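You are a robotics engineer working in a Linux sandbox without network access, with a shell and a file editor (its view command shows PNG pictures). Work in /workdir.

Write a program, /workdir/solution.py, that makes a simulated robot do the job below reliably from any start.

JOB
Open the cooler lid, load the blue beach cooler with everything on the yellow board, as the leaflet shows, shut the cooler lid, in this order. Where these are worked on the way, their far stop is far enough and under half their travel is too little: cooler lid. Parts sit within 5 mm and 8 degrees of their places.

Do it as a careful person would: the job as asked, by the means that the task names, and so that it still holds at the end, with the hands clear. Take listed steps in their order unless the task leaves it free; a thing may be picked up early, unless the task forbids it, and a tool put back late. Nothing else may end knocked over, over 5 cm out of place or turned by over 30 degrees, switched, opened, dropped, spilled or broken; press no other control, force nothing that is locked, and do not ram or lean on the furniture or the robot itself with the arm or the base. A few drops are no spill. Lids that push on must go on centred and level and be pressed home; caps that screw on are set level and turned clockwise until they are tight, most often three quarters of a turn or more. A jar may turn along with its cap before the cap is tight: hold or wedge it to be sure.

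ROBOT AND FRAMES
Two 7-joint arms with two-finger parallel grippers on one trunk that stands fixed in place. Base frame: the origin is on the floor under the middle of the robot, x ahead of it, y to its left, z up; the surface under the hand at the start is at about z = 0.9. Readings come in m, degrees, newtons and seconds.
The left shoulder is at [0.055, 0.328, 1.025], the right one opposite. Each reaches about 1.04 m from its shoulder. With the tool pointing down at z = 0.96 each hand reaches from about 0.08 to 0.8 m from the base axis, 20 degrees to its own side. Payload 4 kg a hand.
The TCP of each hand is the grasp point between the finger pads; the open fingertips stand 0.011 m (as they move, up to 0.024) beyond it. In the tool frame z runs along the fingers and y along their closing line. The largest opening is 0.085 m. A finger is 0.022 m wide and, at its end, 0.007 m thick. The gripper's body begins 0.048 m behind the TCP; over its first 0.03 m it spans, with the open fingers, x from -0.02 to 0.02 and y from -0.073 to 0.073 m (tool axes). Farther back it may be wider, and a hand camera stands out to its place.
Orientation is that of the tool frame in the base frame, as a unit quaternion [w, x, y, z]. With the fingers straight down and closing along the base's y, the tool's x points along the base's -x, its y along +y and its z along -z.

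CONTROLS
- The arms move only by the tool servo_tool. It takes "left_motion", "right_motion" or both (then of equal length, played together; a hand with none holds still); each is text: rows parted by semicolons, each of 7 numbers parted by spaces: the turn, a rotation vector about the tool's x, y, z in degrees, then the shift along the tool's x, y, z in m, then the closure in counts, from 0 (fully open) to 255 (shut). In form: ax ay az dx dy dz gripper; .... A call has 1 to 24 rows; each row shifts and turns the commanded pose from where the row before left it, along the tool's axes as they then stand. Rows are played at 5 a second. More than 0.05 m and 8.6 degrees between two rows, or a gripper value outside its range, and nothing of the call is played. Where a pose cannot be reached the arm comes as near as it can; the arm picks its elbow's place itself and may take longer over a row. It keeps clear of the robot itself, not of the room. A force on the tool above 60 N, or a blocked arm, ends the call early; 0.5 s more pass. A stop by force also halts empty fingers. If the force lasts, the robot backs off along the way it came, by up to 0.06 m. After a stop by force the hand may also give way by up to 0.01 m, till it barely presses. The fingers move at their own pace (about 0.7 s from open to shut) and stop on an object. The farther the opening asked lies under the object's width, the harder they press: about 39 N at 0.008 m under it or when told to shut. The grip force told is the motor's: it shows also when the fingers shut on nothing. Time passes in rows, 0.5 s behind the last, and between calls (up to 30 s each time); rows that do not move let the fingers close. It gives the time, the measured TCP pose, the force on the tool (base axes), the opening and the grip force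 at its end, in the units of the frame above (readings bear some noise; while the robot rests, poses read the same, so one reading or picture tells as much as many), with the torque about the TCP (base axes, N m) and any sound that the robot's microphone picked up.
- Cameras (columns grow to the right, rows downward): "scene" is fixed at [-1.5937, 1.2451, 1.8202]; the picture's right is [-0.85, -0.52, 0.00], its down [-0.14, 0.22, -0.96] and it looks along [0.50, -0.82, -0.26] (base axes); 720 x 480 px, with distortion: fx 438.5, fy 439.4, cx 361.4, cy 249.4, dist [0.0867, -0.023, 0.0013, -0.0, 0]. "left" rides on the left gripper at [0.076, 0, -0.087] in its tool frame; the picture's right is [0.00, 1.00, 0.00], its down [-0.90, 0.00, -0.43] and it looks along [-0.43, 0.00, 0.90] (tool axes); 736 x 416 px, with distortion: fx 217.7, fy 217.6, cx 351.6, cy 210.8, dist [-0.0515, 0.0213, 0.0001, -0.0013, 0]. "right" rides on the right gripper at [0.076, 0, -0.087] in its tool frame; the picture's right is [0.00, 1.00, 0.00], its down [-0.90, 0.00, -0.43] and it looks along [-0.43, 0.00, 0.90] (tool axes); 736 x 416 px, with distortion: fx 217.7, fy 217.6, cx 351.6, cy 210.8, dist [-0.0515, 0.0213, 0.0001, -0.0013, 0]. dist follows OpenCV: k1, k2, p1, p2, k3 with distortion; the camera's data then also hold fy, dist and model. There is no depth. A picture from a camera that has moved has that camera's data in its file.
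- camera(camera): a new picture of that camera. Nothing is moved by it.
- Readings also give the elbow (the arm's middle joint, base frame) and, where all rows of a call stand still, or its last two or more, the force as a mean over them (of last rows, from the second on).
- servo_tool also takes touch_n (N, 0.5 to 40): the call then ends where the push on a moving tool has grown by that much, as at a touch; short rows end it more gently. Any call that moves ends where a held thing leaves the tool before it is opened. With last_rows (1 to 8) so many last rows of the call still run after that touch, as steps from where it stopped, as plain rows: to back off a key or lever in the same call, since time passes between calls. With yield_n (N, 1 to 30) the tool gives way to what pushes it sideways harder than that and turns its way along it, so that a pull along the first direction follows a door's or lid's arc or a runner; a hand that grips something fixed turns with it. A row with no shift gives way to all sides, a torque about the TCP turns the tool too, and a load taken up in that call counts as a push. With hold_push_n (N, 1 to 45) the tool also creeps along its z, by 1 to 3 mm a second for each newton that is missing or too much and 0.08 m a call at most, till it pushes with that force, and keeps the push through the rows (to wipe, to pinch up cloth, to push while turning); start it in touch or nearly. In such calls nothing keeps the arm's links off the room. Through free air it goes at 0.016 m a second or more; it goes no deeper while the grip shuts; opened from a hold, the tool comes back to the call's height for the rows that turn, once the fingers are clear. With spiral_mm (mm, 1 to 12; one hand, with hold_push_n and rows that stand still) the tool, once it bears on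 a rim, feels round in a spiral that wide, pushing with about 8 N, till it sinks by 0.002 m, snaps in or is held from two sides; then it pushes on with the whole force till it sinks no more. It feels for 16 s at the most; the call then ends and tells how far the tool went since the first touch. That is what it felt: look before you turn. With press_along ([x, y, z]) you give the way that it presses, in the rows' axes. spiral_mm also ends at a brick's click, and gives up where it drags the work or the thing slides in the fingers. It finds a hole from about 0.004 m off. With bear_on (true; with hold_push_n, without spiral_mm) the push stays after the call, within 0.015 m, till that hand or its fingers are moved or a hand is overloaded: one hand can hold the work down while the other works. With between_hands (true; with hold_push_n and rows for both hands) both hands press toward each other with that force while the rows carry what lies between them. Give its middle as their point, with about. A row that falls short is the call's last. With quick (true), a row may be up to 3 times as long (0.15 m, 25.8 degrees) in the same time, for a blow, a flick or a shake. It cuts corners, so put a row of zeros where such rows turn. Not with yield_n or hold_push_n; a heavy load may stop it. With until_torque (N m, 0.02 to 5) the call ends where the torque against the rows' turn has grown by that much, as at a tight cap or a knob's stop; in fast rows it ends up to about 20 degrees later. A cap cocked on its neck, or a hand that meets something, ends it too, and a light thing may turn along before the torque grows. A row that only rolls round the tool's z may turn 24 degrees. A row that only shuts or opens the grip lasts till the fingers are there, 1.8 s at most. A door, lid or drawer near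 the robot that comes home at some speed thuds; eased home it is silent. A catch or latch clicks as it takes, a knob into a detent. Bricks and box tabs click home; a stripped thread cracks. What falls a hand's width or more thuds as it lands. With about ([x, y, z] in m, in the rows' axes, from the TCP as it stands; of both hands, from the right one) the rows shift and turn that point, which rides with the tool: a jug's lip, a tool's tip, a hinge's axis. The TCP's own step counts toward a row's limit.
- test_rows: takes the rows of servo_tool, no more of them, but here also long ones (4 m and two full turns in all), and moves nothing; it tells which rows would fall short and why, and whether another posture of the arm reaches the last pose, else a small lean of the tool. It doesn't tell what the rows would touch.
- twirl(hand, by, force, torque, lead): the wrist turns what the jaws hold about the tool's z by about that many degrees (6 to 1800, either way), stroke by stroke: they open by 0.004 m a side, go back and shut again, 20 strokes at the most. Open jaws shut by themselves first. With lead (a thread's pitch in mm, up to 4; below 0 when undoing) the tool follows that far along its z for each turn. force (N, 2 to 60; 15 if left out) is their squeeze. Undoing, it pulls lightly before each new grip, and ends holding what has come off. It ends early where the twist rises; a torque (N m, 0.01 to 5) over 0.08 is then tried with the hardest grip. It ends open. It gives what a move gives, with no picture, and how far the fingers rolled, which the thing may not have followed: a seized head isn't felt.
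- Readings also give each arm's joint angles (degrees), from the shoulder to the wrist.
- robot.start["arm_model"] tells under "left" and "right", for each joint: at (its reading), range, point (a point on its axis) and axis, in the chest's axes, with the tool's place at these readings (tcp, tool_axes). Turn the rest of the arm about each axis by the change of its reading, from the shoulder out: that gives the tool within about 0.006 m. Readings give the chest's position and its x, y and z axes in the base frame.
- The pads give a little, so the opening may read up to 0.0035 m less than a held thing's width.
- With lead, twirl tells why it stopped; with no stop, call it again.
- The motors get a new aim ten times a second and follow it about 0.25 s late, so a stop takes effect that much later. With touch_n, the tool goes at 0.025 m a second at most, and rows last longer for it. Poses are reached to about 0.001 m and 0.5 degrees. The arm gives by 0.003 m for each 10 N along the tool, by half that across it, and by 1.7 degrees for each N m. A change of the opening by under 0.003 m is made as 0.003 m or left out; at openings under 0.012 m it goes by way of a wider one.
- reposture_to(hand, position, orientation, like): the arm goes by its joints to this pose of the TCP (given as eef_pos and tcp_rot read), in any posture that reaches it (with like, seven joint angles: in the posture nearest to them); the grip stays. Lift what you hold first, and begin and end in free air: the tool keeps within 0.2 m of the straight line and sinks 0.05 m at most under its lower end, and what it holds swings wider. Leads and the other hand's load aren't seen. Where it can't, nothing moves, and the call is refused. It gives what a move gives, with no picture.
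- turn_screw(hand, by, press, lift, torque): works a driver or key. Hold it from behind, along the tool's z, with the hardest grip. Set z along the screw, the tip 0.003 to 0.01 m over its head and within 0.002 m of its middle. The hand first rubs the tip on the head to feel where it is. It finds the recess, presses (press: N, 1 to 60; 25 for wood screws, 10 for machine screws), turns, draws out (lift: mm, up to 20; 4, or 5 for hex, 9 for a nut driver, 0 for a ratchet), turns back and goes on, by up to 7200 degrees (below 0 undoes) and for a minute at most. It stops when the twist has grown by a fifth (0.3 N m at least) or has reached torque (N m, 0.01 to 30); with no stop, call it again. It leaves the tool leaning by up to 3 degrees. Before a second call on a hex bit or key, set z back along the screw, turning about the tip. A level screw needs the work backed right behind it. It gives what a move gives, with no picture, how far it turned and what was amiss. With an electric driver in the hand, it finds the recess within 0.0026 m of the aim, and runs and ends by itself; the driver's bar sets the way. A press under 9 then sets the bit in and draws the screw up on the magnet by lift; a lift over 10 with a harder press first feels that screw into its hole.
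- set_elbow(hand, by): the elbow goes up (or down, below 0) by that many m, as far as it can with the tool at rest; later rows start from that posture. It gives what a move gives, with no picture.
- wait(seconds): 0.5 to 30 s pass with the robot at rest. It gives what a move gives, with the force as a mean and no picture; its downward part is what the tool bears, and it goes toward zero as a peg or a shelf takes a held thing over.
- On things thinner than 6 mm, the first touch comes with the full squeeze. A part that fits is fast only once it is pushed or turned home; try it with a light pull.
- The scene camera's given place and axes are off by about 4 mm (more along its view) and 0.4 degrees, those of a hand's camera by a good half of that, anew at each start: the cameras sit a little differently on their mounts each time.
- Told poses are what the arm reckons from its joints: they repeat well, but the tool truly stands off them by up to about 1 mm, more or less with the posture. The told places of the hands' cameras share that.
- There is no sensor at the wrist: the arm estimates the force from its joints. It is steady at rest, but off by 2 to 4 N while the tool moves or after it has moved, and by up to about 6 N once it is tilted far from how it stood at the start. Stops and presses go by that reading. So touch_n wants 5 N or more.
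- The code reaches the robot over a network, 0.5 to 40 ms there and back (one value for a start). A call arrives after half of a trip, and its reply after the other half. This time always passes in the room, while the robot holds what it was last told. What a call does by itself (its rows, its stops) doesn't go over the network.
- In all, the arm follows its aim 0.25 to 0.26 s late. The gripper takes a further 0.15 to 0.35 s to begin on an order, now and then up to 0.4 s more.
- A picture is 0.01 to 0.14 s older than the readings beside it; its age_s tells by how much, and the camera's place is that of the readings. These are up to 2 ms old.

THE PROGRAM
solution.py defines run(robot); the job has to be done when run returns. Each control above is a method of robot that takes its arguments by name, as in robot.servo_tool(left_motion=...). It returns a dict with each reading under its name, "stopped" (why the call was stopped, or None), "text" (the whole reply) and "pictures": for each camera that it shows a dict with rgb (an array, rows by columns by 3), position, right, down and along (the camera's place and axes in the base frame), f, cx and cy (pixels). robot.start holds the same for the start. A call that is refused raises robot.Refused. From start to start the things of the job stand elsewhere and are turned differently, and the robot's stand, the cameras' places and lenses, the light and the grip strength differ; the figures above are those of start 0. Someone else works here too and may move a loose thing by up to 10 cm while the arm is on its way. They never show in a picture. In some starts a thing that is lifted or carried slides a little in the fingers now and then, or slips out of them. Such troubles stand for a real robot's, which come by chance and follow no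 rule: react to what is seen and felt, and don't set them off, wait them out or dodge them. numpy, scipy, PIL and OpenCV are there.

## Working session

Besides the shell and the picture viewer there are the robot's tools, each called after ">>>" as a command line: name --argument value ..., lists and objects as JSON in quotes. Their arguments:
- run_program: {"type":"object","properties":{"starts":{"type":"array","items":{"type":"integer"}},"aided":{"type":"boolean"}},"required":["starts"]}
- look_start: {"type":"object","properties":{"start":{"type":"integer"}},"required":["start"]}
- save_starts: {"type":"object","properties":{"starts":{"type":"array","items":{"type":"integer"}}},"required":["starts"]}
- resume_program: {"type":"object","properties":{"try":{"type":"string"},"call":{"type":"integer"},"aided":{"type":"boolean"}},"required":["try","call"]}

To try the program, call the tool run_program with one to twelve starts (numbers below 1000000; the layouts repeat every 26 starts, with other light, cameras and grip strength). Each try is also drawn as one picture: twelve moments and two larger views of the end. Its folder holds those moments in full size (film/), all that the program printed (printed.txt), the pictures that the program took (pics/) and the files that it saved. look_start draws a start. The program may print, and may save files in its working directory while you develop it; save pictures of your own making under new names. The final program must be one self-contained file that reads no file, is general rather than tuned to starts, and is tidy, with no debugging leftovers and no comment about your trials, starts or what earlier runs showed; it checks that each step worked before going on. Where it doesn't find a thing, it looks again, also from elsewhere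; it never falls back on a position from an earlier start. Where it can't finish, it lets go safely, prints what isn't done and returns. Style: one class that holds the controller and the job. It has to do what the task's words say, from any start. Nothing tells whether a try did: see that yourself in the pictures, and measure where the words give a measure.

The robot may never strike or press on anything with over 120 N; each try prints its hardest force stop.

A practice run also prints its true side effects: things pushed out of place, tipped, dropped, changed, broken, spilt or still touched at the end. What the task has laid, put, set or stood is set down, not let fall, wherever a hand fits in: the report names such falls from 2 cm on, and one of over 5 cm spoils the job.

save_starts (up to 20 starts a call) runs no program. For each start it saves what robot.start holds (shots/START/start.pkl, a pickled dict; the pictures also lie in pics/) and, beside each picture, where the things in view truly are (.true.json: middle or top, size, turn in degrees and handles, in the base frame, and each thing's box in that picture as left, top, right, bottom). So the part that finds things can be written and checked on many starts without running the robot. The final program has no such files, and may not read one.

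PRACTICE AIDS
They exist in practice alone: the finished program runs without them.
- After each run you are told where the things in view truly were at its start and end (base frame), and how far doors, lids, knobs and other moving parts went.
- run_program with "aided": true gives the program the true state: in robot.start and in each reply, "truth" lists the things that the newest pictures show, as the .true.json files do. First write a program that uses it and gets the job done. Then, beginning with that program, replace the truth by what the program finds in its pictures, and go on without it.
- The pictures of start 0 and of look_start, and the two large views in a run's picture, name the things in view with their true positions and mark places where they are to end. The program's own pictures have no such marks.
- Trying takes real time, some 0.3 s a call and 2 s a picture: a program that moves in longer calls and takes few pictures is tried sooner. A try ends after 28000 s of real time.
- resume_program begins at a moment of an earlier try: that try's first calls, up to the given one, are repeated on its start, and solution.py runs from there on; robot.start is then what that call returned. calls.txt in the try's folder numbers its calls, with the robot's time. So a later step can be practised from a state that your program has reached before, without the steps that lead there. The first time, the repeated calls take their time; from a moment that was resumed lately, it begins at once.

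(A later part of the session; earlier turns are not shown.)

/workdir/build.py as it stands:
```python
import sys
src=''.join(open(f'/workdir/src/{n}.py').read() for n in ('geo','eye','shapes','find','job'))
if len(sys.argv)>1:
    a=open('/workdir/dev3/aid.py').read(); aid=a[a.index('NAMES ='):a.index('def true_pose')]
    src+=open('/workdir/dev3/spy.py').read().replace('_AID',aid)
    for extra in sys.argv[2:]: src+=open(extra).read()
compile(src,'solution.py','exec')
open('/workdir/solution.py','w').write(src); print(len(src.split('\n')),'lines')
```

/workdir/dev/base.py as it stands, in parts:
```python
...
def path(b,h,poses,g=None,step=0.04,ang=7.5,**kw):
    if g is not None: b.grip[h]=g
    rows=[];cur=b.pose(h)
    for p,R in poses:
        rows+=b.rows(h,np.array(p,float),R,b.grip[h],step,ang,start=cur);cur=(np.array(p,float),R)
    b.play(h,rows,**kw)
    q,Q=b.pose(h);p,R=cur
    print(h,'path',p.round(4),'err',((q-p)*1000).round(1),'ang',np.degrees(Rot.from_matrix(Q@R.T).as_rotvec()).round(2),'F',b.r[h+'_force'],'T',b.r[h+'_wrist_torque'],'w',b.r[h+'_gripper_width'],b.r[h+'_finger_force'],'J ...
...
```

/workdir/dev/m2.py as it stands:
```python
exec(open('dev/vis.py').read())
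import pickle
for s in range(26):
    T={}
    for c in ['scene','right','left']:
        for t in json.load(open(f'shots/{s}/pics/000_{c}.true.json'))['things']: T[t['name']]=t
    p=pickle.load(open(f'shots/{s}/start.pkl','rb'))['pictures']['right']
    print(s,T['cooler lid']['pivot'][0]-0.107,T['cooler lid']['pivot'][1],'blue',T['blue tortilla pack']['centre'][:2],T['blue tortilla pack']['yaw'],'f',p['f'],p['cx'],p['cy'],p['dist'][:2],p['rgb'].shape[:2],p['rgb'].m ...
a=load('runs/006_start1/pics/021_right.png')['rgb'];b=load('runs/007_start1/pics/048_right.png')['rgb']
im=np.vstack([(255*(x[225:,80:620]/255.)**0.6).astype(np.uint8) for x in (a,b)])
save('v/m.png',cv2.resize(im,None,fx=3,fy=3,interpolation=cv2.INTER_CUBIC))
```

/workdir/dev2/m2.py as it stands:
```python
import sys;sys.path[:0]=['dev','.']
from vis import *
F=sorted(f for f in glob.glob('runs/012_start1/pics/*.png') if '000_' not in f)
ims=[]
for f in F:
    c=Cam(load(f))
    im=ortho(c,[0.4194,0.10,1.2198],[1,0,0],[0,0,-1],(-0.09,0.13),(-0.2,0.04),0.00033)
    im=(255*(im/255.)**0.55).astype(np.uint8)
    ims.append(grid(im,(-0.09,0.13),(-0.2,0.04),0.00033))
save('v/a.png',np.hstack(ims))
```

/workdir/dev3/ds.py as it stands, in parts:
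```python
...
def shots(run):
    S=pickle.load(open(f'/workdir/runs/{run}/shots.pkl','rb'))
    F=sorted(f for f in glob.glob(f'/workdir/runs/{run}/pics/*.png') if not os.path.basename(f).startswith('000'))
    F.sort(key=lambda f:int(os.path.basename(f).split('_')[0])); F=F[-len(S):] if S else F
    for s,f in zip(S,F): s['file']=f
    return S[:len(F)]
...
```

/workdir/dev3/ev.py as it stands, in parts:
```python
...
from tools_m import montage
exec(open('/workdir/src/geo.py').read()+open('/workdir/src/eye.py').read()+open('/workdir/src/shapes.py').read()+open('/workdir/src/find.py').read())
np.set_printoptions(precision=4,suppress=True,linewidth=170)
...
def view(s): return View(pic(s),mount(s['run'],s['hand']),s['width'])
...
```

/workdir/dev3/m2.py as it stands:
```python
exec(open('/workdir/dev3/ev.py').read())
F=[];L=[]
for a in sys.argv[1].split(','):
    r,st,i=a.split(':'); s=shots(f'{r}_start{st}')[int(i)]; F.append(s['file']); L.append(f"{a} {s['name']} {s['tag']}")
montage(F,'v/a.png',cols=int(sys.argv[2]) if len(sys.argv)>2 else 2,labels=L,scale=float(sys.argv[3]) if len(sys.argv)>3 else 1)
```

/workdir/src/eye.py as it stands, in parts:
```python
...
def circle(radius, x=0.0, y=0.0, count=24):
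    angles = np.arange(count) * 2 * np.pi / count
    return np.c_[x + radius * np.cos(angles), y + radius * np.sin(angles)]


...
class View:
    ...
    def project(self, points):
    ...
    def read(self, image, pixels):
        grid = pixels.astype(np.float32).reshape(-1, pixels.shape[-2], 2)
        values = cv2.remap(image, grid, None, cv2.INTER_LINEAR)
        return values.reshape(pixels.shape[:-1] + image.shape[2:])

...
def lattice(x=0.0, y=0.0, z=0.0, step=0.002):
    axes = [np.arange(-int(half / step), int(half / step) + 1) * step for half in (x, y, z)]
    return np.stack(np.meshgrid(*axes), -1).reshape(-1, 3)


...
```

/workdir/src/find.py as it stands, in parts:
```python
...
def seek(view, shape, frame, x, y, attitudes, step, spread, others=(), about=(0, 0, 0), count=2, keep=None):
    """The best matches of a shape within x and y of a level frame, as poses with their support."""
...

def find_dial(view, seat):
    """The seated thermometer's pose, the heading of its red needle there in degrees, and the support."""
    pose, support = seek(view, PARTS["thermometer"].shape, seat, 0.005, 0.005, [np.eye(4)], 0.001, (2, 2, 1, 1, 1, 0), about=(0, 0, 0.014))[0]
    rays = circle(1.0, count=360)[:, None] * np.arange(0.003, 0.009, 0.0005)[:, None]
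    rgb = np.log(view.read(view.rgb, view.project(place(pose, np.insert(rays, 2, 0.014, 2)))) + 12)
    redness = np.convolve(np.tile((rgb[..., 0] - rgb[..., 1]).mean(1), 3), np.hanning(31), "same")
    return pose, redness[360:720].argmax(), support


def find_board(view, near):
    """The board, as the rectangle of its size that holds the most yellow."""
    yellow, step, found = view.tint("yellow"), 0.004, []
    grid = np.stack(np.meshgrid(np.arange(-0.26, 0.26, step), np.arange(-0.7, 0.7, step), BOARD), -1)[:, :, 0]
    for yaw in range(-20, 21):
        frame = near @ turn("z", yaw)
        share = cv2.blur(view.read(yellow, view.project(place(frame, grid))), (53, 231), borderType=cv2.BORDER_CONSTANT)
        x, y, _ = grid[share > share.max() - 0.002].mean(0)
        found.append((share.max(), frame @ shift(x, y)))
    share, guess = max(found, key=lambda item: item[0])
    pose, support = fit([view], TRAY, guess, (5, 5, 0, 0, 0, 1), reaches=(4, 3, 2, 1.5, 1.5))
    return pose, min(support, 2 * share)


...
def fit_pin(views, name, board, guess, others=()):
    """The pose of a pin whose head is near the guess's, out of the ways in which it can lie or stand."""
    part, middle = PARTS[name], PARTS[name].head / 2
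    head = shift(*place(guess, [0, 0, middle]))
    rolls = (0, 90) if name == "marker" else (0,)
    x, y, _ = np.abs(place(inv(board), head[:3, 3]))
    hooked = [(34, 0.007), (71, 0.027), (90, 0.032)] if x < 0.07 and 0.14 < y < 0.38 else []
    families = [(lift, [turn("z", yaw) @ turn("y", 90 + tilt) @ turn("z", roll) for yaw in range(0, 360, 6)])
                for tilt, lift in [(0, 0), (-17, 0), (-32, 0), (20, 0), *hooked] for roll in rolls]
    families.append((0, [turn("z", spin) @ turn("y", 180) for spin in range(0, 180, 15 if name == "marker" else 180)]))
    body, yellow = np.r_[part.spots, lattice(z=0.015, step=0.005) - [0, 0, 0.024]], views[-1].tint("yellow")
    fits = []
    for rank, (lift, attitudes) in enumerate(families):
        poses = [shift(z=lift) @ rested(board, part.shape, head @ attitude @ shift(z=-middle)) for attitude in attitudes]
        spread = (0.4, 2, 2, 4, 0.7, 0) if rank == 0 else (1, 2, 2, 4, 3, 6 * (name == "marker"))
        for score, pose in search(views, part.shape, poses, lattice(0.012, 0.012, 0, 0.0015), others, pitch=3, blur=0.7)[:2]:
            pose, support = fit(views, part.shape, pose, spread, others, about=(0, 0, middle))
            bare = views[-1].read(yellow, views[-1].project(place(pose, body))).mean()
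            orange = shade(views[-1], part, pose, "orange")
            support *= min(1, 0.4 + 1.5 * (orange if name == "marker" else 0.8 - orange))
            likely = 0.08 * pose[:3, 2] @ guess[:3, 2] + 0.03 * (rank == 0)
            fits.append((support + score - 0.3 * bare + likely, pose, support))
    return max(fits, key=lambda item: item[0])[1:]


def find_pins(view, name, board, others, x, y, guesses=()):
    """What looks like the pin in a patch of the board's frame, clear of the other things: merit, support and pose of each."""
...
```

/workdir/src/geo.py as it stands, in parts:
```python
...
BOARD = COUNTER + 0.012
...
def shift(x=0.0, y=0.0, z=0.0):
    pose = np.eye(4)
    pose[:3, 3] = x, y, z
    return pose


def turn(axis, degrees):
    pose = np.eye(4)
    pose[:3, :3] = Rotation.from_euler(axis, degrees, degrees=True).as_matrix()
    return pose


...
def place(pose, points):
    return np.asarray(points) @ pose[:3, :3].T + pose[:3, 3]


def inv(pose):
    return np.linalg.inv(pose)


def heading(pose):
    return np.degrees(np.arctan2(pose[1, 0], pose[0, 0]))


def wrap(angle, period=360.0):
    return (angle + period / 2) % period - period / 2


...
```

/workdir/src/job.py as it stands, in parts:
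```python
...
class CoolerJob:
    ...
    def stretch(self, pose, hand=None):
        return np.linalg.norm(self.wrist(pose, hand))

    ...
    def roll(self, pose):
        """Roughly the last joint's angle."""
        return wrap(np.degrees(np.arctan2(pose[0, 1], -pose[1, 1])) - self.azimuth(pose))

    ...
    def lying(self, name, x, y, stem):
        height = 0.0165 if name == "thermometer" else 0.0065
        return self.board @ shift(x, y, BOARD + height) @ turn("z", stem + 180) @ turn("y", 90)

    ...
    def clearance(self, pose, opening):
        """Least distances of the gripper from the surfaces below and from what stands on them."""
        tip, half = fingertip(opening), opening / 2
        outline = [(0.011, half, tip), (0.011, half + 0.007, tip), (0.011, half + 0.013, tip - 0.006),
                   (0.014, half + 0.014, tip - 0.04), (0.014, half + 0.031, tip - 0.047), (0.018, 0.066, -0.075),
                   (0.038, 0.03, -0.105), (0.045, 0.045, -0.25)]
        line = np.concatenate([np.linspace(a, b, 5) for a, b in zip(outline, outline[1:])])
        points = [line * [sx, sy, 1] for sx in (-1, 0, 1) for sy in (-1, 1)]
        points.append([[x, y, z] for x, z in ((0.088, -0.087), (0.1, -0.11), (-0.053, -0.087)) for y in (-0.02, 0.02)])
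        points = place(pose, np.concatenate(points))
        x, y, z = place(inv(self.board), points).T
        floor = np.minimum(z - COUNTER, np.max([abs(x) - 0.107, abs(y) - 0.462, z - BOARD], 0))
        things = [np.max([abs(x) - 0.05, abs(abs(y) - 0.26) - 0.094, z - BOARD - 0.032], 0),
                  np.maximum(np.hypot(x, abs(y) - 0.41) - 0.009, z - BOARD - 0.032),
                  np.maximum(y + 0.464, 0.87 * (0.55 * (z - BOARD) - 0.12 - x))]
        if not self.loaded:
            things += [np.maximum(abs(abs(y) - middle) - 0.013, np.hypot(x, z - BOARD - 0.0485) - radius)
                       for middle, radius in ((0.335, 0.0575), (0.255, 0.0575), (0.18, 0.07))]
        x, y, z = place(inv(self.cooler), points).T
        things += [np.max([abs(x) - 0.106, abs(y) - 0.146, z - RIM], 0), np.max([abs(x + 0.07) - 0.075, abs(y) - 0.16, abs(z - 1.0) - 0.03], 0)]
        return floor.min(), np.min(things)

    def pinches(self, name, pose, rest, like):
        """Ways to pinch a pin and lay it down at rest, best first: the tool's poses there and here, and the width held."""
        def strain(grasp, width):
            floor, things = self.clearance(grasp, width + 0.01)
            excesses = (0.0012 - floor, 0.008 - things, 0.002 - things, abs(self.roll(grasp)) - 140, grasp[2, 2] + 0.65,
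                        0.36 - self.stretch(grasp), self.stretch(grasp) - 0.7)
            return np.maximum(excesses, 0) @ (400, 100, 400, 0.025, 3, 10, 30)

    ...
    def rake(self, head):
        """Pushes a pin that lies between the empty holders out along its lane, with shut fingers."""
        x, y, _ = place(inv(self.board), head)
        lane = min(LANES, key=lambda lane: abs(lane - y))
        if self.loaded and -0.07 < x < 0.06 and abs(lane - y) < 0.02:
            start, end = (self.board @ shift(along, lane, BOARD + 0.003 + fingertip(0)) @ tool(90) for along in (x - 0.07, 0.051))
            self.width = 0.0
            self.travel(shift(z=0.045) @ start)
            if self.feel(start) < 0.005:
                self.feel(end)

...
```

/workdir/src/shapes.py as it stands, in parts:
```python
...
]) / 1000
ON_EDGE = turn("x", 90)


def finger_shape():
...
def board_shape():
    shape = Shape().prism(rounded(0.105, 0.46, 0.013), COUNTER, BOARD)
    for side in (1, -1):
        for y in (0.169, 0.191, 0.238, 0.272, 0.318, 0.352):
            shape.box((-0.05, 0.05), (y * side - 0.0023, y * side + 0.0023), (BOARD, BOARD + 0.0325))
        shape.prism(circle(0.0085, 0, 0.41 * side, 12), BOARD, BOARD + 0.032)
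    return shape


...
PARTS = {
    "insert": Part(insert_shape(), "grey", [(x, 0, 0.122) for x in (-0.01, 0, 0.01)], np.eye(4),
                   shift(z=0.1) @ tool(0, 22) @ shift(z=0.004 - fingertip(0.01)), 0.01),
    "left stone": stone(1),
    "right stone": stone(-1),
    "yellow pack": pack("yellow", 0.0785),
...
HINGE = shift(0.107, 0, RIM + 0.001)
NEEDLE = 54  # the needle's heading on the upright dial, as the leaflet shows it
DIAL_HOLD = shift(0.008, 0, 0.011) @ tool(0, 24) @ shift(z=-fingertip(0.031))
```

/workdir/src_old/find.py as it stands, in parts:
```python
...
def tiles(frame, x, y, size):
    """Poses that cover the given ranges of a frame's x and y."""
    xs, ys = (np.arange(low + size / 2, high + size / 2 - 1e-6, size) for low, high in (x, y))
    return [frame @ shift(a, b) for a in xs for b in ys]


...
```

>>> resume_program --try "033_start64" --call 240 --aided true

```text
start 64: the program ran to its end; ended at 2055 s after 807 calls; force stops 0; side effects: none; picture: runs/040_start64/film.png
truly, at the start (base frame, m): cooler lid middle [0.653, -0.155, 1.078], turned to -0.0 degrees (shut 0.0, open 108.0); cooler insert middle [0.38, -0.1, 0.973], turned -83.0 degrees; warming stone middle [0.388, 0.105, 0.965], turned -89.0 degrees; warming stone middle [0.391, -0.255, 0.965], turned -89.0 degrees; yellow tortilla pack middle [0.392, -0.33, 0.965], turned -89.0 degrees; blue tortilla pack middle [0.386, 0.26, 0.965], turned -89.0 degrees; red tortilla pack middle [0.392, -0.41, 0.965], turned -89.0 degrees; green tortilla pack middle [0.387, 0.18, 0.965], turned -89.0 degrees; dial thermometer middle [0.48, -0.403, 0.928], turned -5.0 degrees; table marker middle [0.47, 0.192, 0.918], turned 6.0 degrees; dial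 middle [0.59, 0.39, 0.948], turned to 0.0 degrees (shut 0.0, open 355.0); cooler handle middle [0.557, -0.155, 1.0], turned to 112.0 degrees (shut 112.0, open 0.0); kitchen timer middle [0.59, 0.39, 0.917], turned -100.0 degrees; yellow parts board middle [0.389, -0.075, 0.922], turned -89.0 degrees; beach cooler middle [0.655, -0.155, 0.982], turned -90.0 degrees; tortilla middle [0.615, 0.15, 0.906], its own corners [[0.668, 0.105, 0.906], [0.66, 0.203, 0.906], [0.561, 0.195, 0.906], [0.57, 0.096, 0.906]], 100% lying open
truly, at the end (base frame, m): cooler lid middle [0.808, -0.152, 1.166], turned to 108.0 degrees (shut 0.0, open 108.0); cooler insert middle [0.654, -0.153, 0.979], turned -90.0 degrees; warming stone middle [0.654, -0.043, 0.991], turned -90.0 degrees; warming stone middle [0.655, -0.262, 0.991], turned -90.0 degrees; yellow tortilla pack middle [0.655, -0.074, 0.991], turned -90.0 degrees; blue tortilla pack middle [0.654, -0.119, 0.991], turned -90.0 degrees; red tortilla pack middle [0.654, -0.186, 0.991], turned -90.0 degrees; green tortilla pack middle [0.653, -0.231, 0.991], turned -90.0 degrees; dial thermometer middle [0.702, -0.153, 1.002], turned -89.0 degrees; table marker middle [0.457, 0.143, 0.918], turned -21.0 degrees; tortilla middle [0.615, 0.15, 0.906], its own corners [[0.668, 0.105, 0.906], [0.66, 0.203, 0.906], [0.561, 0.195, 0.906], [0.57, 0.096, 0.906]], 100% lying open; white plate middle [0.615, 0.15, 0.91], turned -90.0 degrees; dial middle [0.59, 0.39, 0.948], turned to 0.0 degrees (shut 0.0, open 355.0); kitchen timer middle [0.59, 0.39, 0.917], turned -100.0 degrees; yellow parts board middle [0.389, -0.075, 0.922], turned -89.0 degrees; left drawer middle [0.419, 0.205, 0.754], slid to 0.0 (shut 0.0, open 0.38)
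truly, parts that move: cooler lid turns from 0 (shut) to 108 (open) degrees: -0 at the start, -0 to 108 on the way, 108 at the end; dial turns from 0 (shut) to 355 (open) degrees: 0 at the start, 0 to 0 on the way, 0 at the end; cooler handle turns from 112 (shut) to 0 (open) degrees: 112 at the start, 112 to 112 on the way, 112 at the end; middle drawer slides from 0 (shut) to 380 (open) mm: 0 at the start, 0 to 0 on the way, 0 at the end; press lever turns from 0 (shut) to 183 (open) degrees: 183 at the start, 183 to 183 on the way, 183 at the end; left drawer slides from 0 (shut) to 380 (open) mm: 0 at the start, 0 to 0 on the way, 0 at the end; kitchen scale tare button slides from 0 (shut) to 2 (open) mm: -0 at the start, -0 to -0 on the way, -0 at the end
ok 0 0 39
  dropped [([0.066, 0.389, 0.918], -177.0, 90)]
ok 1 0 51
  dropped [([0.04, 0.226, 0.928], 109.0, 90)]
marker: the marker is no longer where it was
   at 599 shot 16 lay_out>see_pin>see_pin
marker: the marker is no longer where it was
   at 640 shot 20 lay_out>see_pin>see_pin
ok 2 2 131
  dropped [([0.042, 0.337, 0.927], -173.0, 90)]
ok 3 0 45
  dropped [([-0.006, 0.366, 0.936], -56.0, 121)]
marker: the marker lay where the left hand could not get at it
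   at 847 shot 36 lay_out
ok 4 1 68
  dropped [([0.023, 0.297, 0.918], -93.0, 90)]
marker: the marker lay where the left hand could not get at it
   at 967 shot 45 lay_out
ok 5 1 84
  dropped [([0.017, 0.374, 0.918], 83.0, 90)]
marker: the marker lay where the left hand could not get at it
   at 1085 shot 54 lay_out
ok 6 1 75
  dropped [([-0.057, 0.333, 0.927], 164.0, 90)]
ok 7 0 45
  dropped [([0.08, 0.221, 0.918], -33.0, 90)]
ok 8 0 47
  dropped [([0.087, 0.268, 0.918], -171.0, 90)]
ok 9 0 41
  dropped [([0.04, 0.258, 0.927], 11.0, 90)]
ok 10 0 44
  dropped [([0.095, 0.117, 0.918], -106.0, 90)]
ok 11 0 36
  dropped [([0.034, 0.39, 0.918], -166.0, 90)]
ok 12 0 49
  dropped [([0.01, 0.319, 0.95], 139.0, 90)]
1671 OFF pin marker [  4. -13. -32.] 0
marker: the marker lay where the left hand could not get at it
   at 1686 shot 105 lay_out
marker: the marker lay where the left hand could not get at it
   at 1702 shot 107 lay_out
marker: the marker lay where the left hand could not get at it
   at 1716 shot 110 lay_out
marker: the marker lay where the left hand could not get at it
   at 1732 shot 113 lay_out
ok 13 4 127
  dropped [([0.034, 0.333, 0.948], 176.0, 180)]
marker: the marker is no longer where it was
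   at 1854 shot 124 lay_out>see_pin>see_pin
ok 14 1 80
  dropped [([0.069, 0.218, 0.918], -21.0, 90)]
marker: the marker lay where the left hand could not get at it
   at 1966 shot 133 lay_out
marker: the marker lay where the right hand could not get at it
   at 1980 shot 135 lay_out
marker: the marker lay where the left hand could not get at it
   at 1995 shot 137 lay_out
marker: the marker lay where the right hand could not get at it
   at 2009 shot 139 lay_out
marker: the marker lay where the left hand could not get at it
   at 2023 shot 141 lay_out
marker: the marker lay where the right hand could not get at it
   at 2037 shot 143 lay_out
marker: the marker lay where the left hand could not get at it
   at 2051 shot 145 lay_out
FAILED 15
```

```bash
cd /workdir && python3 dev3/m2.py 040:64:133,040:64:105,040:64:16,040:64:124 2; cat > dev3/q4.py <<'E'
exec(open('/workdir/dev3/ev.py').read())
exec(open('/workdir/src/job.py').read())
run,i,name=sys.argv[1],int(sys.argv[2]),sys.argv[3]
s=shots(run)[i]; s['run']=run; v=view(s); t=[t for t in s['truth'] if name in t['name']][0]
x,y,_=place(inv(s['board']),t['centre']); f=find_pins(v,name,s['board'],[],(x-.06,x+.06),(y-.06,y+.06)); _,sup,p=max(f,key=lambda a:a[0]+a[1])
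j=CoolerJob.__new__(CoolerJob); j.hand=s['hand']; j.cooler,j.board,j.loaded,j.tried,j.failures=s['cooler'],s['board'],s['loaded'],[],int(sys.argv[4])
print((inv(j.board)@p).round(3),sup)
t0=time.time(); O=j.pinches(name,p,j.lying(name,0,0.085,98),None); print(len(O),time.time()-t0)
for g,d,w in O[:6]: print(w,place(inv(j.board),g[:3,3]),g[:3,2],np.round(j.clearance(g,w+.01),4),round(j.roll(g)),round(j.roll(d)),round(j.stretch(g),2),round(j.stretch(d),2))
E
python3 dev3/q4.py 040_start64 133 marker 0;  python3 dev3/q4.py 040_start64 133 marker 20
```

```text
[[ 0.    -0.938  0.346  0.072]
 [ 0.001  0.346  0.938  0.225]
 [-1.     0.     0.001  0.917]
 [ 0.     0.     0.     1.   ]] 0.7045084759672143
0 0.33910655975341797
[[ 0.    -0.938  0.346  0.072]
 [ 0.001  0.346  0.938  0.225]
 [-1.     0.     0.001  0.917]
 [ 0.     0.     0.     1.   ]] 0.7045084759672143
25 0.3555760383605957
0.006 [0.0704 0.2083 0.9384] [-0.1955  0.0709 -0.9781] [-0.0003 -0.0062] 96 -39 0.55 0.5
0.006 [0.0704 0.2083 0.9384] [-0.1955  0.0709 -0.9781] [-0.0003 -0.0062] -84 141 0.55 0.5
0.006 [0.0662 0.2098 0.9374] [ 0.0003  0.0007 -1.    ] [ 0.0013 -0.0078] 97 -39 0.49 0.5
0.006 [0.0662 0.2098 0.9374] [ 0.0003  0.0007 -1.    ] [ 0.0013 -0.0078] -83 141 0.49 0.5
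0.006 [0.0781 0.2054 0.9347] [-0.553   0.1991 -0.809 ] [-0.0056 -0.0016] 95 -39 0.65 0.5
0.006 [0.0781 0.2054 0.9347] [-0.553   0.1991 -0.809 ] [-0.0056 -0.0016] -85 141 0.65 0.5
```

View /workdir/v/a.png

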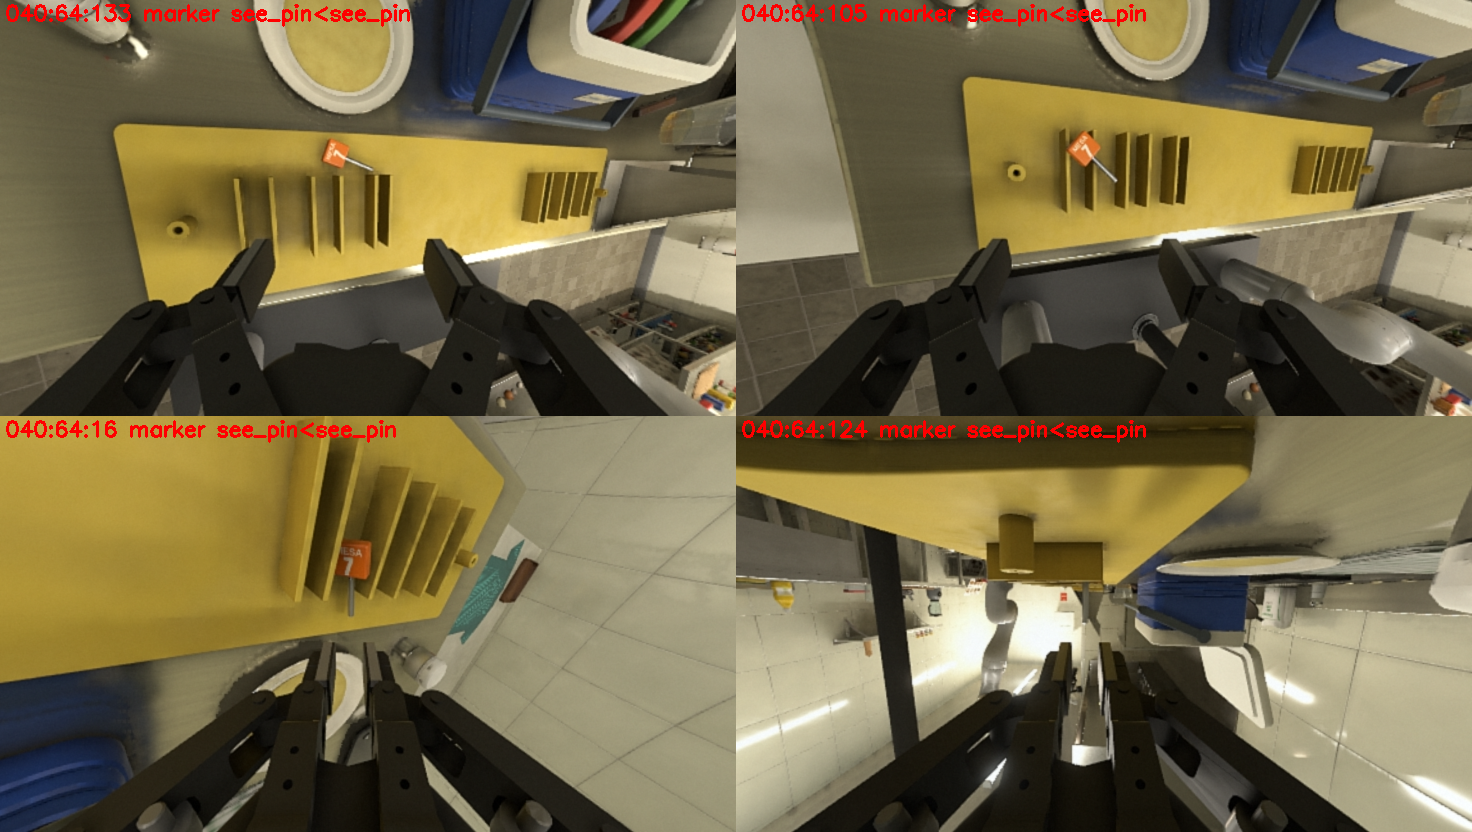

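```bash
cd /workdir && python3 - <<'E'
p='src/job.py'; s=open(p).read()
s=s.replace("""        outline = [(0.011, half, tip), (0.011, half + 0.007, tip), (0.011, half + 0.013, tip - 0.006),""","""        outline = [(0.011, 0, tip), (0.011, half, tip), (0.011, half + 0.007, tip), (0.011, half + 0.013, tip - 0.006),""")
s=s.replace("for sx in (-1, 0, 1) for sy in (-1, 1)]","for sx in np.linspace(-1, 1, 7) for sy in (-1, 1)]")
s=s.replace("np.max([abs(x) - 0.05, abs(abs(y) - 0.26) - 0.094, z - BOARD - 0.032], 0)","np.max([abs(x) - 0.05, abs(abs(y)[:, None] - WALLS).min(1) - 0.0023, z - BOARD - 0.032], 0)")
s=s.replace("0.002 - things, abs(self.roll","0.001 - things, abs(self.roll").replace("(400, 100, 400, 0.025","(400, 100, 800, 0.025")
s=s.replace("if self.loaded and -0.07 < x < 0.06 and","if self.loaded and -0.07 < x < 0.09 and").replace("for along in (x - 0.07, 0.051))","for along in (x - 0.07, max(x, 0.051)))")
open(p,'w').write(s)
p='src/shapes.py'; s=open(p).read()
s=s.replace("        for y in (0.169, 0.191, 0.238, 0.272, 0.318, 0.352):","        for y in WALLS:")
s=s.replace('ON_EDGE = turn("x", 90)\n','ON_EDGE = turn("x", 90)\nWALLS = (0.169, 0.191, 0.238, 0.272, 0.318, 0.352)  # of the holders, to either side of the board\'s middle\n')
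open(p,'w').write(s)
p='src/find.py'; s=open(p).read()
s=s.replace("hooked = [(34, 0.007), (71, 0.027), (90, 0.032)] if","hooked = [(0, 0.032), (34, 0.007), (71, 0.027), (90, 0.032)] if")
open(p,'w').write(s)
E
python3 dev3/q4.py 040_start64 133 marker 0;  python3 dev3/q4.py 040_start64 105 marker 0; python3 dev3/q4.py 038_start61 39 thermometer 0;python3 dev3/q4.py 038_start61 8 thermometer 0
cat > dev3/q5.py <<'E'
# best pinch for the first look at each pin, over runs
exec(open('/workdir/dev3/ev.py').read())
exec(open('/workdir/src/job.py').read())
seen=set()
for r in sys.argv[1].split(','):
  for d in sorted(glob.glob(f'/workdir/runs/{r}_*')):
    run=os.path.basename(d); lay=int(run.split('start')[1])%26
    if lay in seen: continue
    seen.add(lay); S=shots(run); out=[]
    for name in ('thermometer','marker'):
        L=[s for s in S if s['name']==name and 'see_pin' in s['tag']]
        if not L: continue
        s=L[0]; s['run']=run; v=view(s); t=[t for t in s['truth'] if name in t['name']][0]
        x,y,_=place(inv(s['board']),t['centre']); f=find_pins(v,name,s['board'],[],(x-.06,x+.06),(y-.06,y+.06))
        if not f: out.append('none'); continue
        _,sup,p=max(f,key=lambda a:a[0]+a[1])
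        j=CoolerJob.__new__(CoolerJob); j.hand=s['hand']; j.cooler,j.board,j.loaded,j.tried,j.failures=s['cooler'],s['board'],s['loaded'],[],0
        O=j.pinches(name,p,j.lying(name,0,0.085,98),None); e=np.linalg.norm(place(p,[0,0,t['size'][2]/2-0.044])-t['centre'])*1000
        out.append(f"{name[:4]} {x:.3f},{y:.3f} e{e:.0f} n{len(O)} "+(f"w{O[0][2]} {np.round(np.array(j.clearance(O[0][0],O[0][2]+.01))*1000,1)} z{O[0][0][2,2]:.2f}" if O else ''))
    print(run,*out,sep=' | ')
E
python3 dev3/q5.py 033,031,029,026,022
```

```text
[[ 0.    -0.938  0.346  0.072]
 [ 0.001  0.346  0.938  0.225]
 [-1.     0.     0.001  0.917]
 [ 0.     0.     0.     1.   ]] 0.7045084759672143
18 0.48395228385925293
0.006 [0.0662 0.2098 0.9374] [ 0.0003  0.0007 -1.    ] [0.0013 0.0059] 97 -39 0.49 0.5
0.006 [0.0662 0.2098 0.9374] [ 0.0003  0.0007 -1.    ] [0.0013 0.0059] -83 141 0.49 0.5
0.006 [0.0704 0.2083 0.9384] [-0.1955  0.0709 -0.9781] [-0.0003  0.0082] 96 -39 0.55 0.5
0.006 [0.0704 0.2083 0.9384] [-0.1955  0.0709 -0.9781] [-0.0003  0.0082] -84 141 0.55 0.5
0.006 [0.0643 0.2046 0.9381] [ 0.0876  0.2443 -0.9657] [0.    0.005] 107 -47 0.5 0.44
0.006 [0.0643 0.2046 0.9381] [ 0.0876  0.2443 -0.9657] [0.    0.005] -73 133 0.5 0.44
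[[-0.    -0.731  0.683  0.02 ]
 [-0.     0.683  0.731  0.312]
 [-1.    -0.    -0.     0.917]
 [ 0.     0.     0.     1.   ]] 0.6055057938954217
0 0.4664280414581299
[[ 0.298  0.192  0.935 -0.002]
 [-0.061  0.981 -0.182 -0.218]
 [-0.953 -0.003  0.304  0.926]
 [ 0.     0.     0.     1.   ]] 0.5678056870990305
0 0.46508145332336426
[[ 0.235 -0.471  0.85  -0.028]
 [ 0.138  0.882  0.45  -0.14 ]
 [-0.962  0.012  0.272  0.926]
 [ 0.     0.     0.     1.   ]] 0.6003016684609384
2 0.48165202140808105
0.032 [-0.0215 -0.1285  0.9465] [-0.04   -0.4259 -0.9039] [0.0018 0.0003] -4 -95 0.45 0.45
0.032 [-0.0271 -0.1266  0.9448] [ 0.2301 -0.5203 -0.8224] [-0.0018  0.0022] -19 -104 0.38 0.47
033_start26 | ther -0.082,-0.295 e2 n33 w0.006 [ 2.  21.7] z-0.98 | mark 0.098,0.353 e1 n67 w0.006 [ 5.3 21.2] z-0.93
033_start55 | ther -0.074,-0.293 e3 n75 w0.006 [ 7.7 13.7] z-1.00 | mark -0.063,0.380 e1 n21 w0.006 [ 1.6 10. ] z-1.00
033_start58 | ther -0.076,-0.295 e1 n73 w0.006 [ 2.1 16.6] z-0.91 | mark 0.060,0.423 e3 n19 w0.006 [ 1.5 28. ] z-1.00
033_start61 | ther 0.077,-0.387 e3 n39 w0.006 [ 6.1 15.3] z-1.00
033_start64 | ther 0.085,-0.328 e2 n44 w0.006 [ 7.4 14.5] z-1.00 | mark 0.082,0.267 e1 n22 w0.006 [1.3 7.7] z-1.00
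031_start27 | ther 0.089,-0.397 e1 n41 w0.006 [ 4.1 15.9] z-0.98 | mark 0.029,0.384 e2 n6 w0.006 [2.4 2.1] z-1.00
031_start28 | ther 0.056,-0.387 e3 n36 w0.006 [4.6 8.5] z-0.98 | mark -0.022,0.402 e1 n12 w0.006 [1.4 2.7] z-1.00
031_start31 | ther 0.052,-0.409 e1 n36 w0.006 [ 3.9 10.2] z-0.98 | mark -0.066,0.422 e1 n18 w0.006 [ 2.3 20.7] z-1.00
031_start33 | ther -0.075,-0.434 e1 n33 w0.006 [1.8 8.1] z-0.88 | mark -0.100,0.328 e3 n48 w0.006 [4.4 8.7] z-0.92
031_start44
031_start47 | ther -0.078,-0.410 e2 n48 w0.006 [ 5.1 11.1] z-0.97 | mark 0.089,0.102 e2 n22 w0.006 [0.4 6.7] z-0.97
031_start51 | ther 0.070,-0.399 e1 n32 w0.006 [ 5.4 13.6] z-0.98 | mark -0.099,0.215 e6 n23 w0.006 [0.7 8.9] z-0.98
029_start10 | ther 0.050,-0.413 e1 n41 w0.006 [2.  8.6] z-0.94 | mark 0.078,0.373 e1 n22 w0.006 [1.3 8.4] z-1.00
029_start11 | ther 0.078,-0.427 e1 n34 w0.006 [ 4.6 16.7] z-0.97 | mark -0.053,0.434 e1 n16 w0.006 [ 2.6 34.3] z-1.00
029_start13 | ther 0.047,-0.415 e2 n28 w0.006 [2.6 9. ] z-0.91 | mark 0.083,0.411 e1 n34 w0.006 [ 1.9 19.2] z-1.00
029_start14 | ther -0.096,-0.438 e3 n2 w0.032 [1.1 2.9] z-0.86 | mark 0.087,0.311 e3 n20 w0.006 [ 2.5 12.2] z-1.00
029_start15 | ther -0.031,-0.379 e2 n32 w0.006 [7.  5.5] z-1.00 | mark -0.036,0.416 e2 n9 w0.006 [2.4 2.3] z-1.00
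029_start4 | ther 0.083,-0.328 e2 n43 w0.006 [ 7.3 12.6] z-1.00 | mark -0.093,0.305 e1 n32 w0.006 [ 1.2 14.4] z-1.00
029_start8 | ther -0.014,-0.434 e3 n18 w0.006 [1.1 3.9] z-0.88 | mark 0.090,0.436 e2 n45 w0.006 [ 2.7 40.1] z-1.00
026_start22 | ther -0.075,-0.295 e2 n69 w0.006 [4.4 9.8] z-0.97 | mark 0.055,0.430 e1 n21 w0.006 [ 2.4 15.7] z-1.00
022_start17 | ther -0.089,-0.158 e1 n78 w0.006 [ 4.6 13.9] z-0.97 | mark 0.091,0.255 e2 n23 w0.006 [ 2.5 14. ] z-1.00
022_start19 | ther 0.041,-0.432 e1 n18 w0.006 [1.8 8.7] z-0.88 | mark 0.095,0.299 e1 n55 w0.006 [ 1.7 24.2] z-1.00
022_start20 | ther 0.037,-0.436 e1 n16 w0.006 [3.1 8.2] z-0.81 | mark 0.082,0.324 e2 n19 w0.006 [ 1.4 12.9] z-1.00
022_start23 | ther -0.050,-0.405 e2 n33 w0.006 [ 3.1 10.4] z-0.98 | mark -0.096,0.198 e1 n38 w0.006 [ 1.4 16.4] z-1.00
022_start24 | ther -0.037,-0.117 e3 n64 w0.006 [ 5.1 25.1] z-0.98 | mark -0.014,0.386 e4 n3 w0.03 [2.9 0.9] z-1.00
```

```bash
cd /workdir && for r in 029_start14 022_start24; do grep "LOOK.*\(thermometer\|marker\) see_pin" runs/$r/log.txt | cut -c1-60 | head -5; grep -c TROUBLE runs/$r/log.txt; done; sed -i 's/^for g,d,w in O\[:6\]/for g,d,w in O[:8]/' dev3/q4.py; python3 dev3/q4.py 029_start14 $(grep "LOOK.* thermometer see_pin" runs/029_start14/log.txt | grep -v secure | head -1 | awk '{print $3}') thermometer 6;  python3 dev3/q4.py 022_start24 $(grep "LOOK.* marker see_pin" runs/022_start24/log.txt | head -1 | awk '{print $3}') marker 6
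```

```text
 327.5   LOOK 46 thermometer see_pin<see_pin
 337.8   LOOK 47 thermometer see_pin<see_pin
 366.7   LOOK 48 thermometer see_pin<see_pin
 369.9   LOOK 49 thermometer see_pin<see_pin
 411.9   LOOK 53 marker see_pin<see_pin
1
 267.6   LOOK 37 thermometer see_pin<see_pin
 274.2   LOOK 38 thermometer see_pin<see_pin
 306.5   LOOK 39 thermometer see_pin<see_pin
 309.3   LOOK 40 thermometer see_pin<see_pin
 347.5   LOOK 44 marker see_pin<see_pin
1
[[ 0.001 -0.137 -0.991 -0.112]
 [-0.    -0.991  0.137 -0.433]
 [-1.    -0.    -0.001  0.915]
 [ 0.     0.     0.     1.   ]] 0.5940510852183476
18 0.5414156913757324
0.032 [-0.1285 -0.4268  0.9329] [ 0.4434 -0.2409 -0.8633] [0.0011 0.0029] -102 -101 0.25 0.37
0.032 [-0.1285 -0.4268  0.9329] [ 0.4434 -0.2409 -0.8633] [0.0011 0.0029] 78 79 0.25 0.37
0.032 [-0.129  -0.4305  0.9333] [ 0.4664 -0.0588 -0.8826] [0.0047 0.0002] -99 -101 0.3 0.37
0.032 [-0.129  -0.4305  0.9333] [ 0.4664 -0.0588 -0.8826] [0.0047 0.0002] 81 79 0.3 0.37
0.032 [-0.1242 -0.427   0.9346] [ 0.2323 -0.2317 -0.9446] [-0.0013  0.0016] -122 -112 0.28 0.4
0.032 [-0.1242 -0.427   0.9346] [ 0.2323 -0.2317 -0.9446] [-0.0013  0.0016] 58 68 0.28 0.4
0.006 [-0.0954 -0.4263  0.9348] [-0.0502 -0.4036 -0.9135] [-0.0053  0.0087] 25 53 0.3 0.45
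0.032 [-0.1247 -0.4311  0.935 ] [ 0.2574 -0.0324 -0.9658] [ 0.0036 -0.0008] -114 -112 0.33 0.4
[[ 0.    -0.298 -0.955 -0.019]
 [-0.    -0.955  0.298  0.387]
 [-1.    -0.    -0.001  0.918]
 [ 0.     0.     0.     1.   ]] 0.5692110992422833
14 0.5768265724182129
0.03 [-0.0321  0.3909  0.9372] [ 0.0005 -0.0002 -1.    ] [0.0029 0.0009] -2 152 0.34 0.53
0.03 [-0.0321  0.3909  0.9372] [ 0.0005 -0.0002 -1.    ] [0.0029 0.0009] 178 -28 0.34 0.53
0.03 [-0.0372  0.3925  0.938 ] [ 0.2463 -0.0811 -0.9658] [0.0016 0.0023] -3 156 0.27 0.6
0.006 [0.0183 0.3844 0.9377] [-0.1268 -0.3865 -0.9135] [-0.0024  0.0015] -25 149 0.39 0.49
0.006 [0.017  0.3803 0.9391] [-0.0645 -0.1976 -0.9781] [ 0.0004 -0.0004] -14 149 0.39 0.49
0.006 [0.0183 0.3844 0.9377] [-0.1268 -0.3865 -0.9135] [-0.0024  0.0015] 155 -31 0.39 0.49
0.006 [0.0147 0.3809 0.9384] [-0.3082 -0.11   -0.945 ] [-0.0023  0.0005] -11 142 0.45 0.43
0.03 [-0.0269  0.3893  0.938 ] [-0.2454  0.0808 -0.9661] [ 0.0017 -0.0006] -1 146 0.41 0.46
```

```bash
cd /workdir && cat > dev3/n2.py <<'E'
exec(open('/workdir/dev3/ev.py').read())
D=[]
for r in ('031','033'):
    for d in sorted(glob.glob(f'/workdir/runs/{r}_start*')):
        run=os.path.basename(d)
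        for s in shots(run):
            if 'see_dial' in s['tag']:
                t=[t for t in s['truth'] if 'therm' in t['name']][0]; s['run']=run
                D.append((s,view(s),t))
part=PARTS['thermometer']; tiles=[]; E=[]
def needle(view,pose):
    rays = circle(1.0, count=360)[:, None] * np.arange(0.003, 0.009, 0.0005)[:, None]
    rgb = np.log(view.read(view.rgb, view.project(place(pose, np.insert(rays, 2, 0.014, 2)))) + 12)
    redness = np.convolve(np.tile((rgb[..., 0] - rgb[..., 1]).mean(1), 3), np.hanning(31), "same")
    return redness[360:720].argmax()
def hub(view,pose):
    shifts=lattice(0.003,0.003,0,0.00025)
    def level(r): return np.log(view.read(view.rgb, view.project(place(pose, shifts[:,None]+np.c_[circle(r,count=12),np.full(12,0.014)])))[...,0]+12).mean(1)
    return pose@shift(*shifts[(level(0.003)-level(0.0006)).argmax()])
for s,v,t in D:
    seat=s['cooler']@s['nest']@part.seat
    pose,n,sup=find_dial(v,seat); p2=hub(v,pose)
    true=wrap(heading(s['cooler'])-90-t['yaw'])
    E.append([wrap(NEEDLE-n-true),wrap(NEEDLE-needle(v,p2)-true),true,*(place(inv(pose),p2[:3,3])[:2]*1000)])
    g=np.stack(np.meshgrid(np.linspace(.02,-.02,160),np.linspace(.02,-.02,160),0.014,indexing='ij'),-1)[:,:,0]
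    im=np.clip(v.read(v.rgb,v.project(place(p2,g))),0,255).astype(np.uint8)[:,:,::-1].copy(); im[79:81,79:81]=(0,255,0); tiles.append(im)
E=np.array(E); print(len(E)); print(E[:,0].round(),E[:,1].round(),sep='\n'); print(E[:,:2].mean(0),E[:,:2].std(0),abs(E[:,:2]).max(0)); m=abs(E[:,2])<10; print(E[m,:2].mean(0),E[m,:2].std(0))
T=tiles[::2][:24]; cv2.imwrite('v/a.png',np.vstack([np.hstack(T[i:i+8]) for i in range(0,len(T)-7,8)]))
E
python3 dev3/n2.py
```

```text
76
[-2. -5. -5. -1. -1. -0.  9.  2.  1.  3.  3.  1. -3. -4. -5.  1.  1. -1. -7.  0.  0.  1.  0.  2. -5. -2. -0.  2.  1.  1. -1. -3. -2. -2. -3.  2.  1.  0. -2. -4. -3. -1.
  2. -0.  2.  1. -0.  2. -2. -1.  1. -1.  0. -2. -1. -2.  0.  0.  2. -1. -2. -0. -0. -1.  0.  0.  0.  1.  1.  1.  4.  1.  3.  2. -1. -1.]
[ 1.  2.  1.  1.  1. -0. -0. -0. -2.  0.  2.  0. -2.  0.  1.  1.  4. -1. -2.  0.  0.  1.  2.  2.  2.  3.  2. -0.  1.  0.  0.  0.  0.  0.  0.  0. -1. -1.  0.  0.  1.  2.
 -0. -0.  2. -0. -0.  2.  2.  2.  1.  1.  0.  1.  0.  1.  0.  1.  4. -0. -0.  2.  2.  1.  2.  3. -1.  1.  1.  1.  2. -0.  2. -0.  3.  1.]
[-0.2178  0.8479] [2.3733 1.1747] [8.8252 4.3499]
[-0.2935  0.6731] [2.4226 0.893 ]
```

View /workdir/v/a.png

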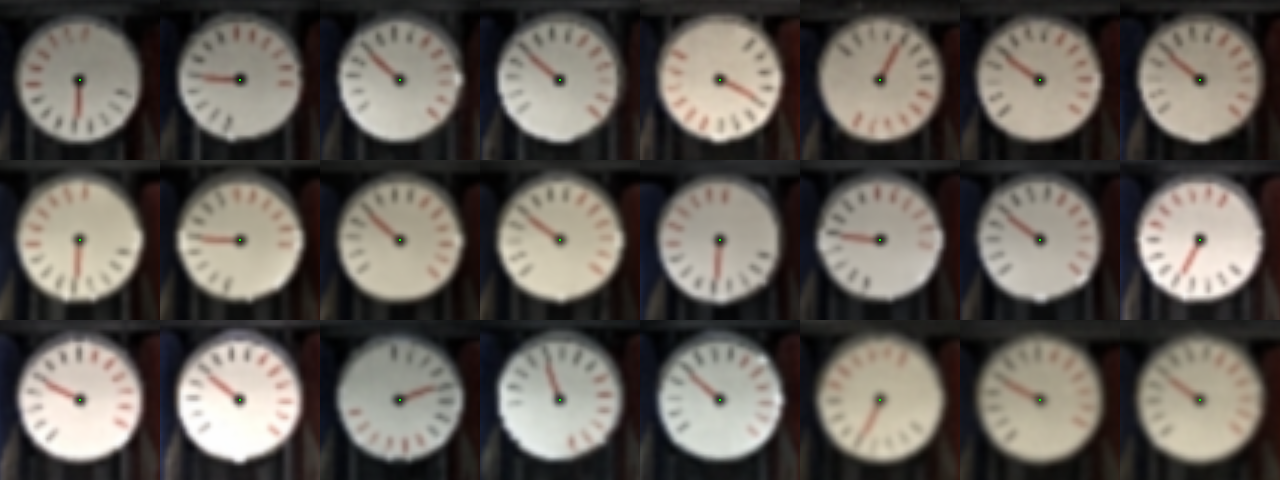

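```bash
cd /workdir && python3 - <<'E'
p='src/find.py'; s=open(p).read()
old=s[s.index("def find_dial("):s.index("def find_board(")]
new='''def find_dial(view, seat):
    """The seated thermometer's pose, the heading of its red needle there in degrees, and the support."""
    part = PARTS["thermometer"]
    pose, support = seek(view, part.shape, seat, 0.005, 0.005, [np.eye(4)], 0.001, (2, 2, 1, 1, 1, 0), about=(0, 0, part.head))[0]

    def face(points):
        return np.log(view.read(view.rgb, view.project(place(pose, np.insert(points, 2, part.head, 2)))) + 12)

    centres = lattice(0.003, 0.003, 0, 0.00025)[:, None, :2]
    hub = centres[(face(centres + circle(0.003)) - face(centres + circle(0.0006)))[..., 0].mean(1).argmax()]
    rays = face(hub + circle(1.0, count=360)[:, None] * np.arange(0.003, 0.009, 0.0005)[:, None])
    redness = np.convolve(np.tile((rays[..., 0] - rays[..., 1]).mean(1), 3), np.hanning(31), "same")
    return pose, redness[360:720].argmax(), support


'''
s=s.replace(old,new); open(p,'w').write(s)
p='src/shapes.py'; s=open(p).read(); s=s.replace("NEEDLE = 54","NEEDLE = 53"); open(p,'w').write(s)
E
python3 dev3/n2.py | tail -2; python3 build.py spy; cp -r src src_old/v6
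```

```text
[-0.1915 -0.1521] [1.2071 1.1747] [3.3499 3.3499]
[-0.3269 -0.3269] [0.9265 0.893 ]
1407 lines
```

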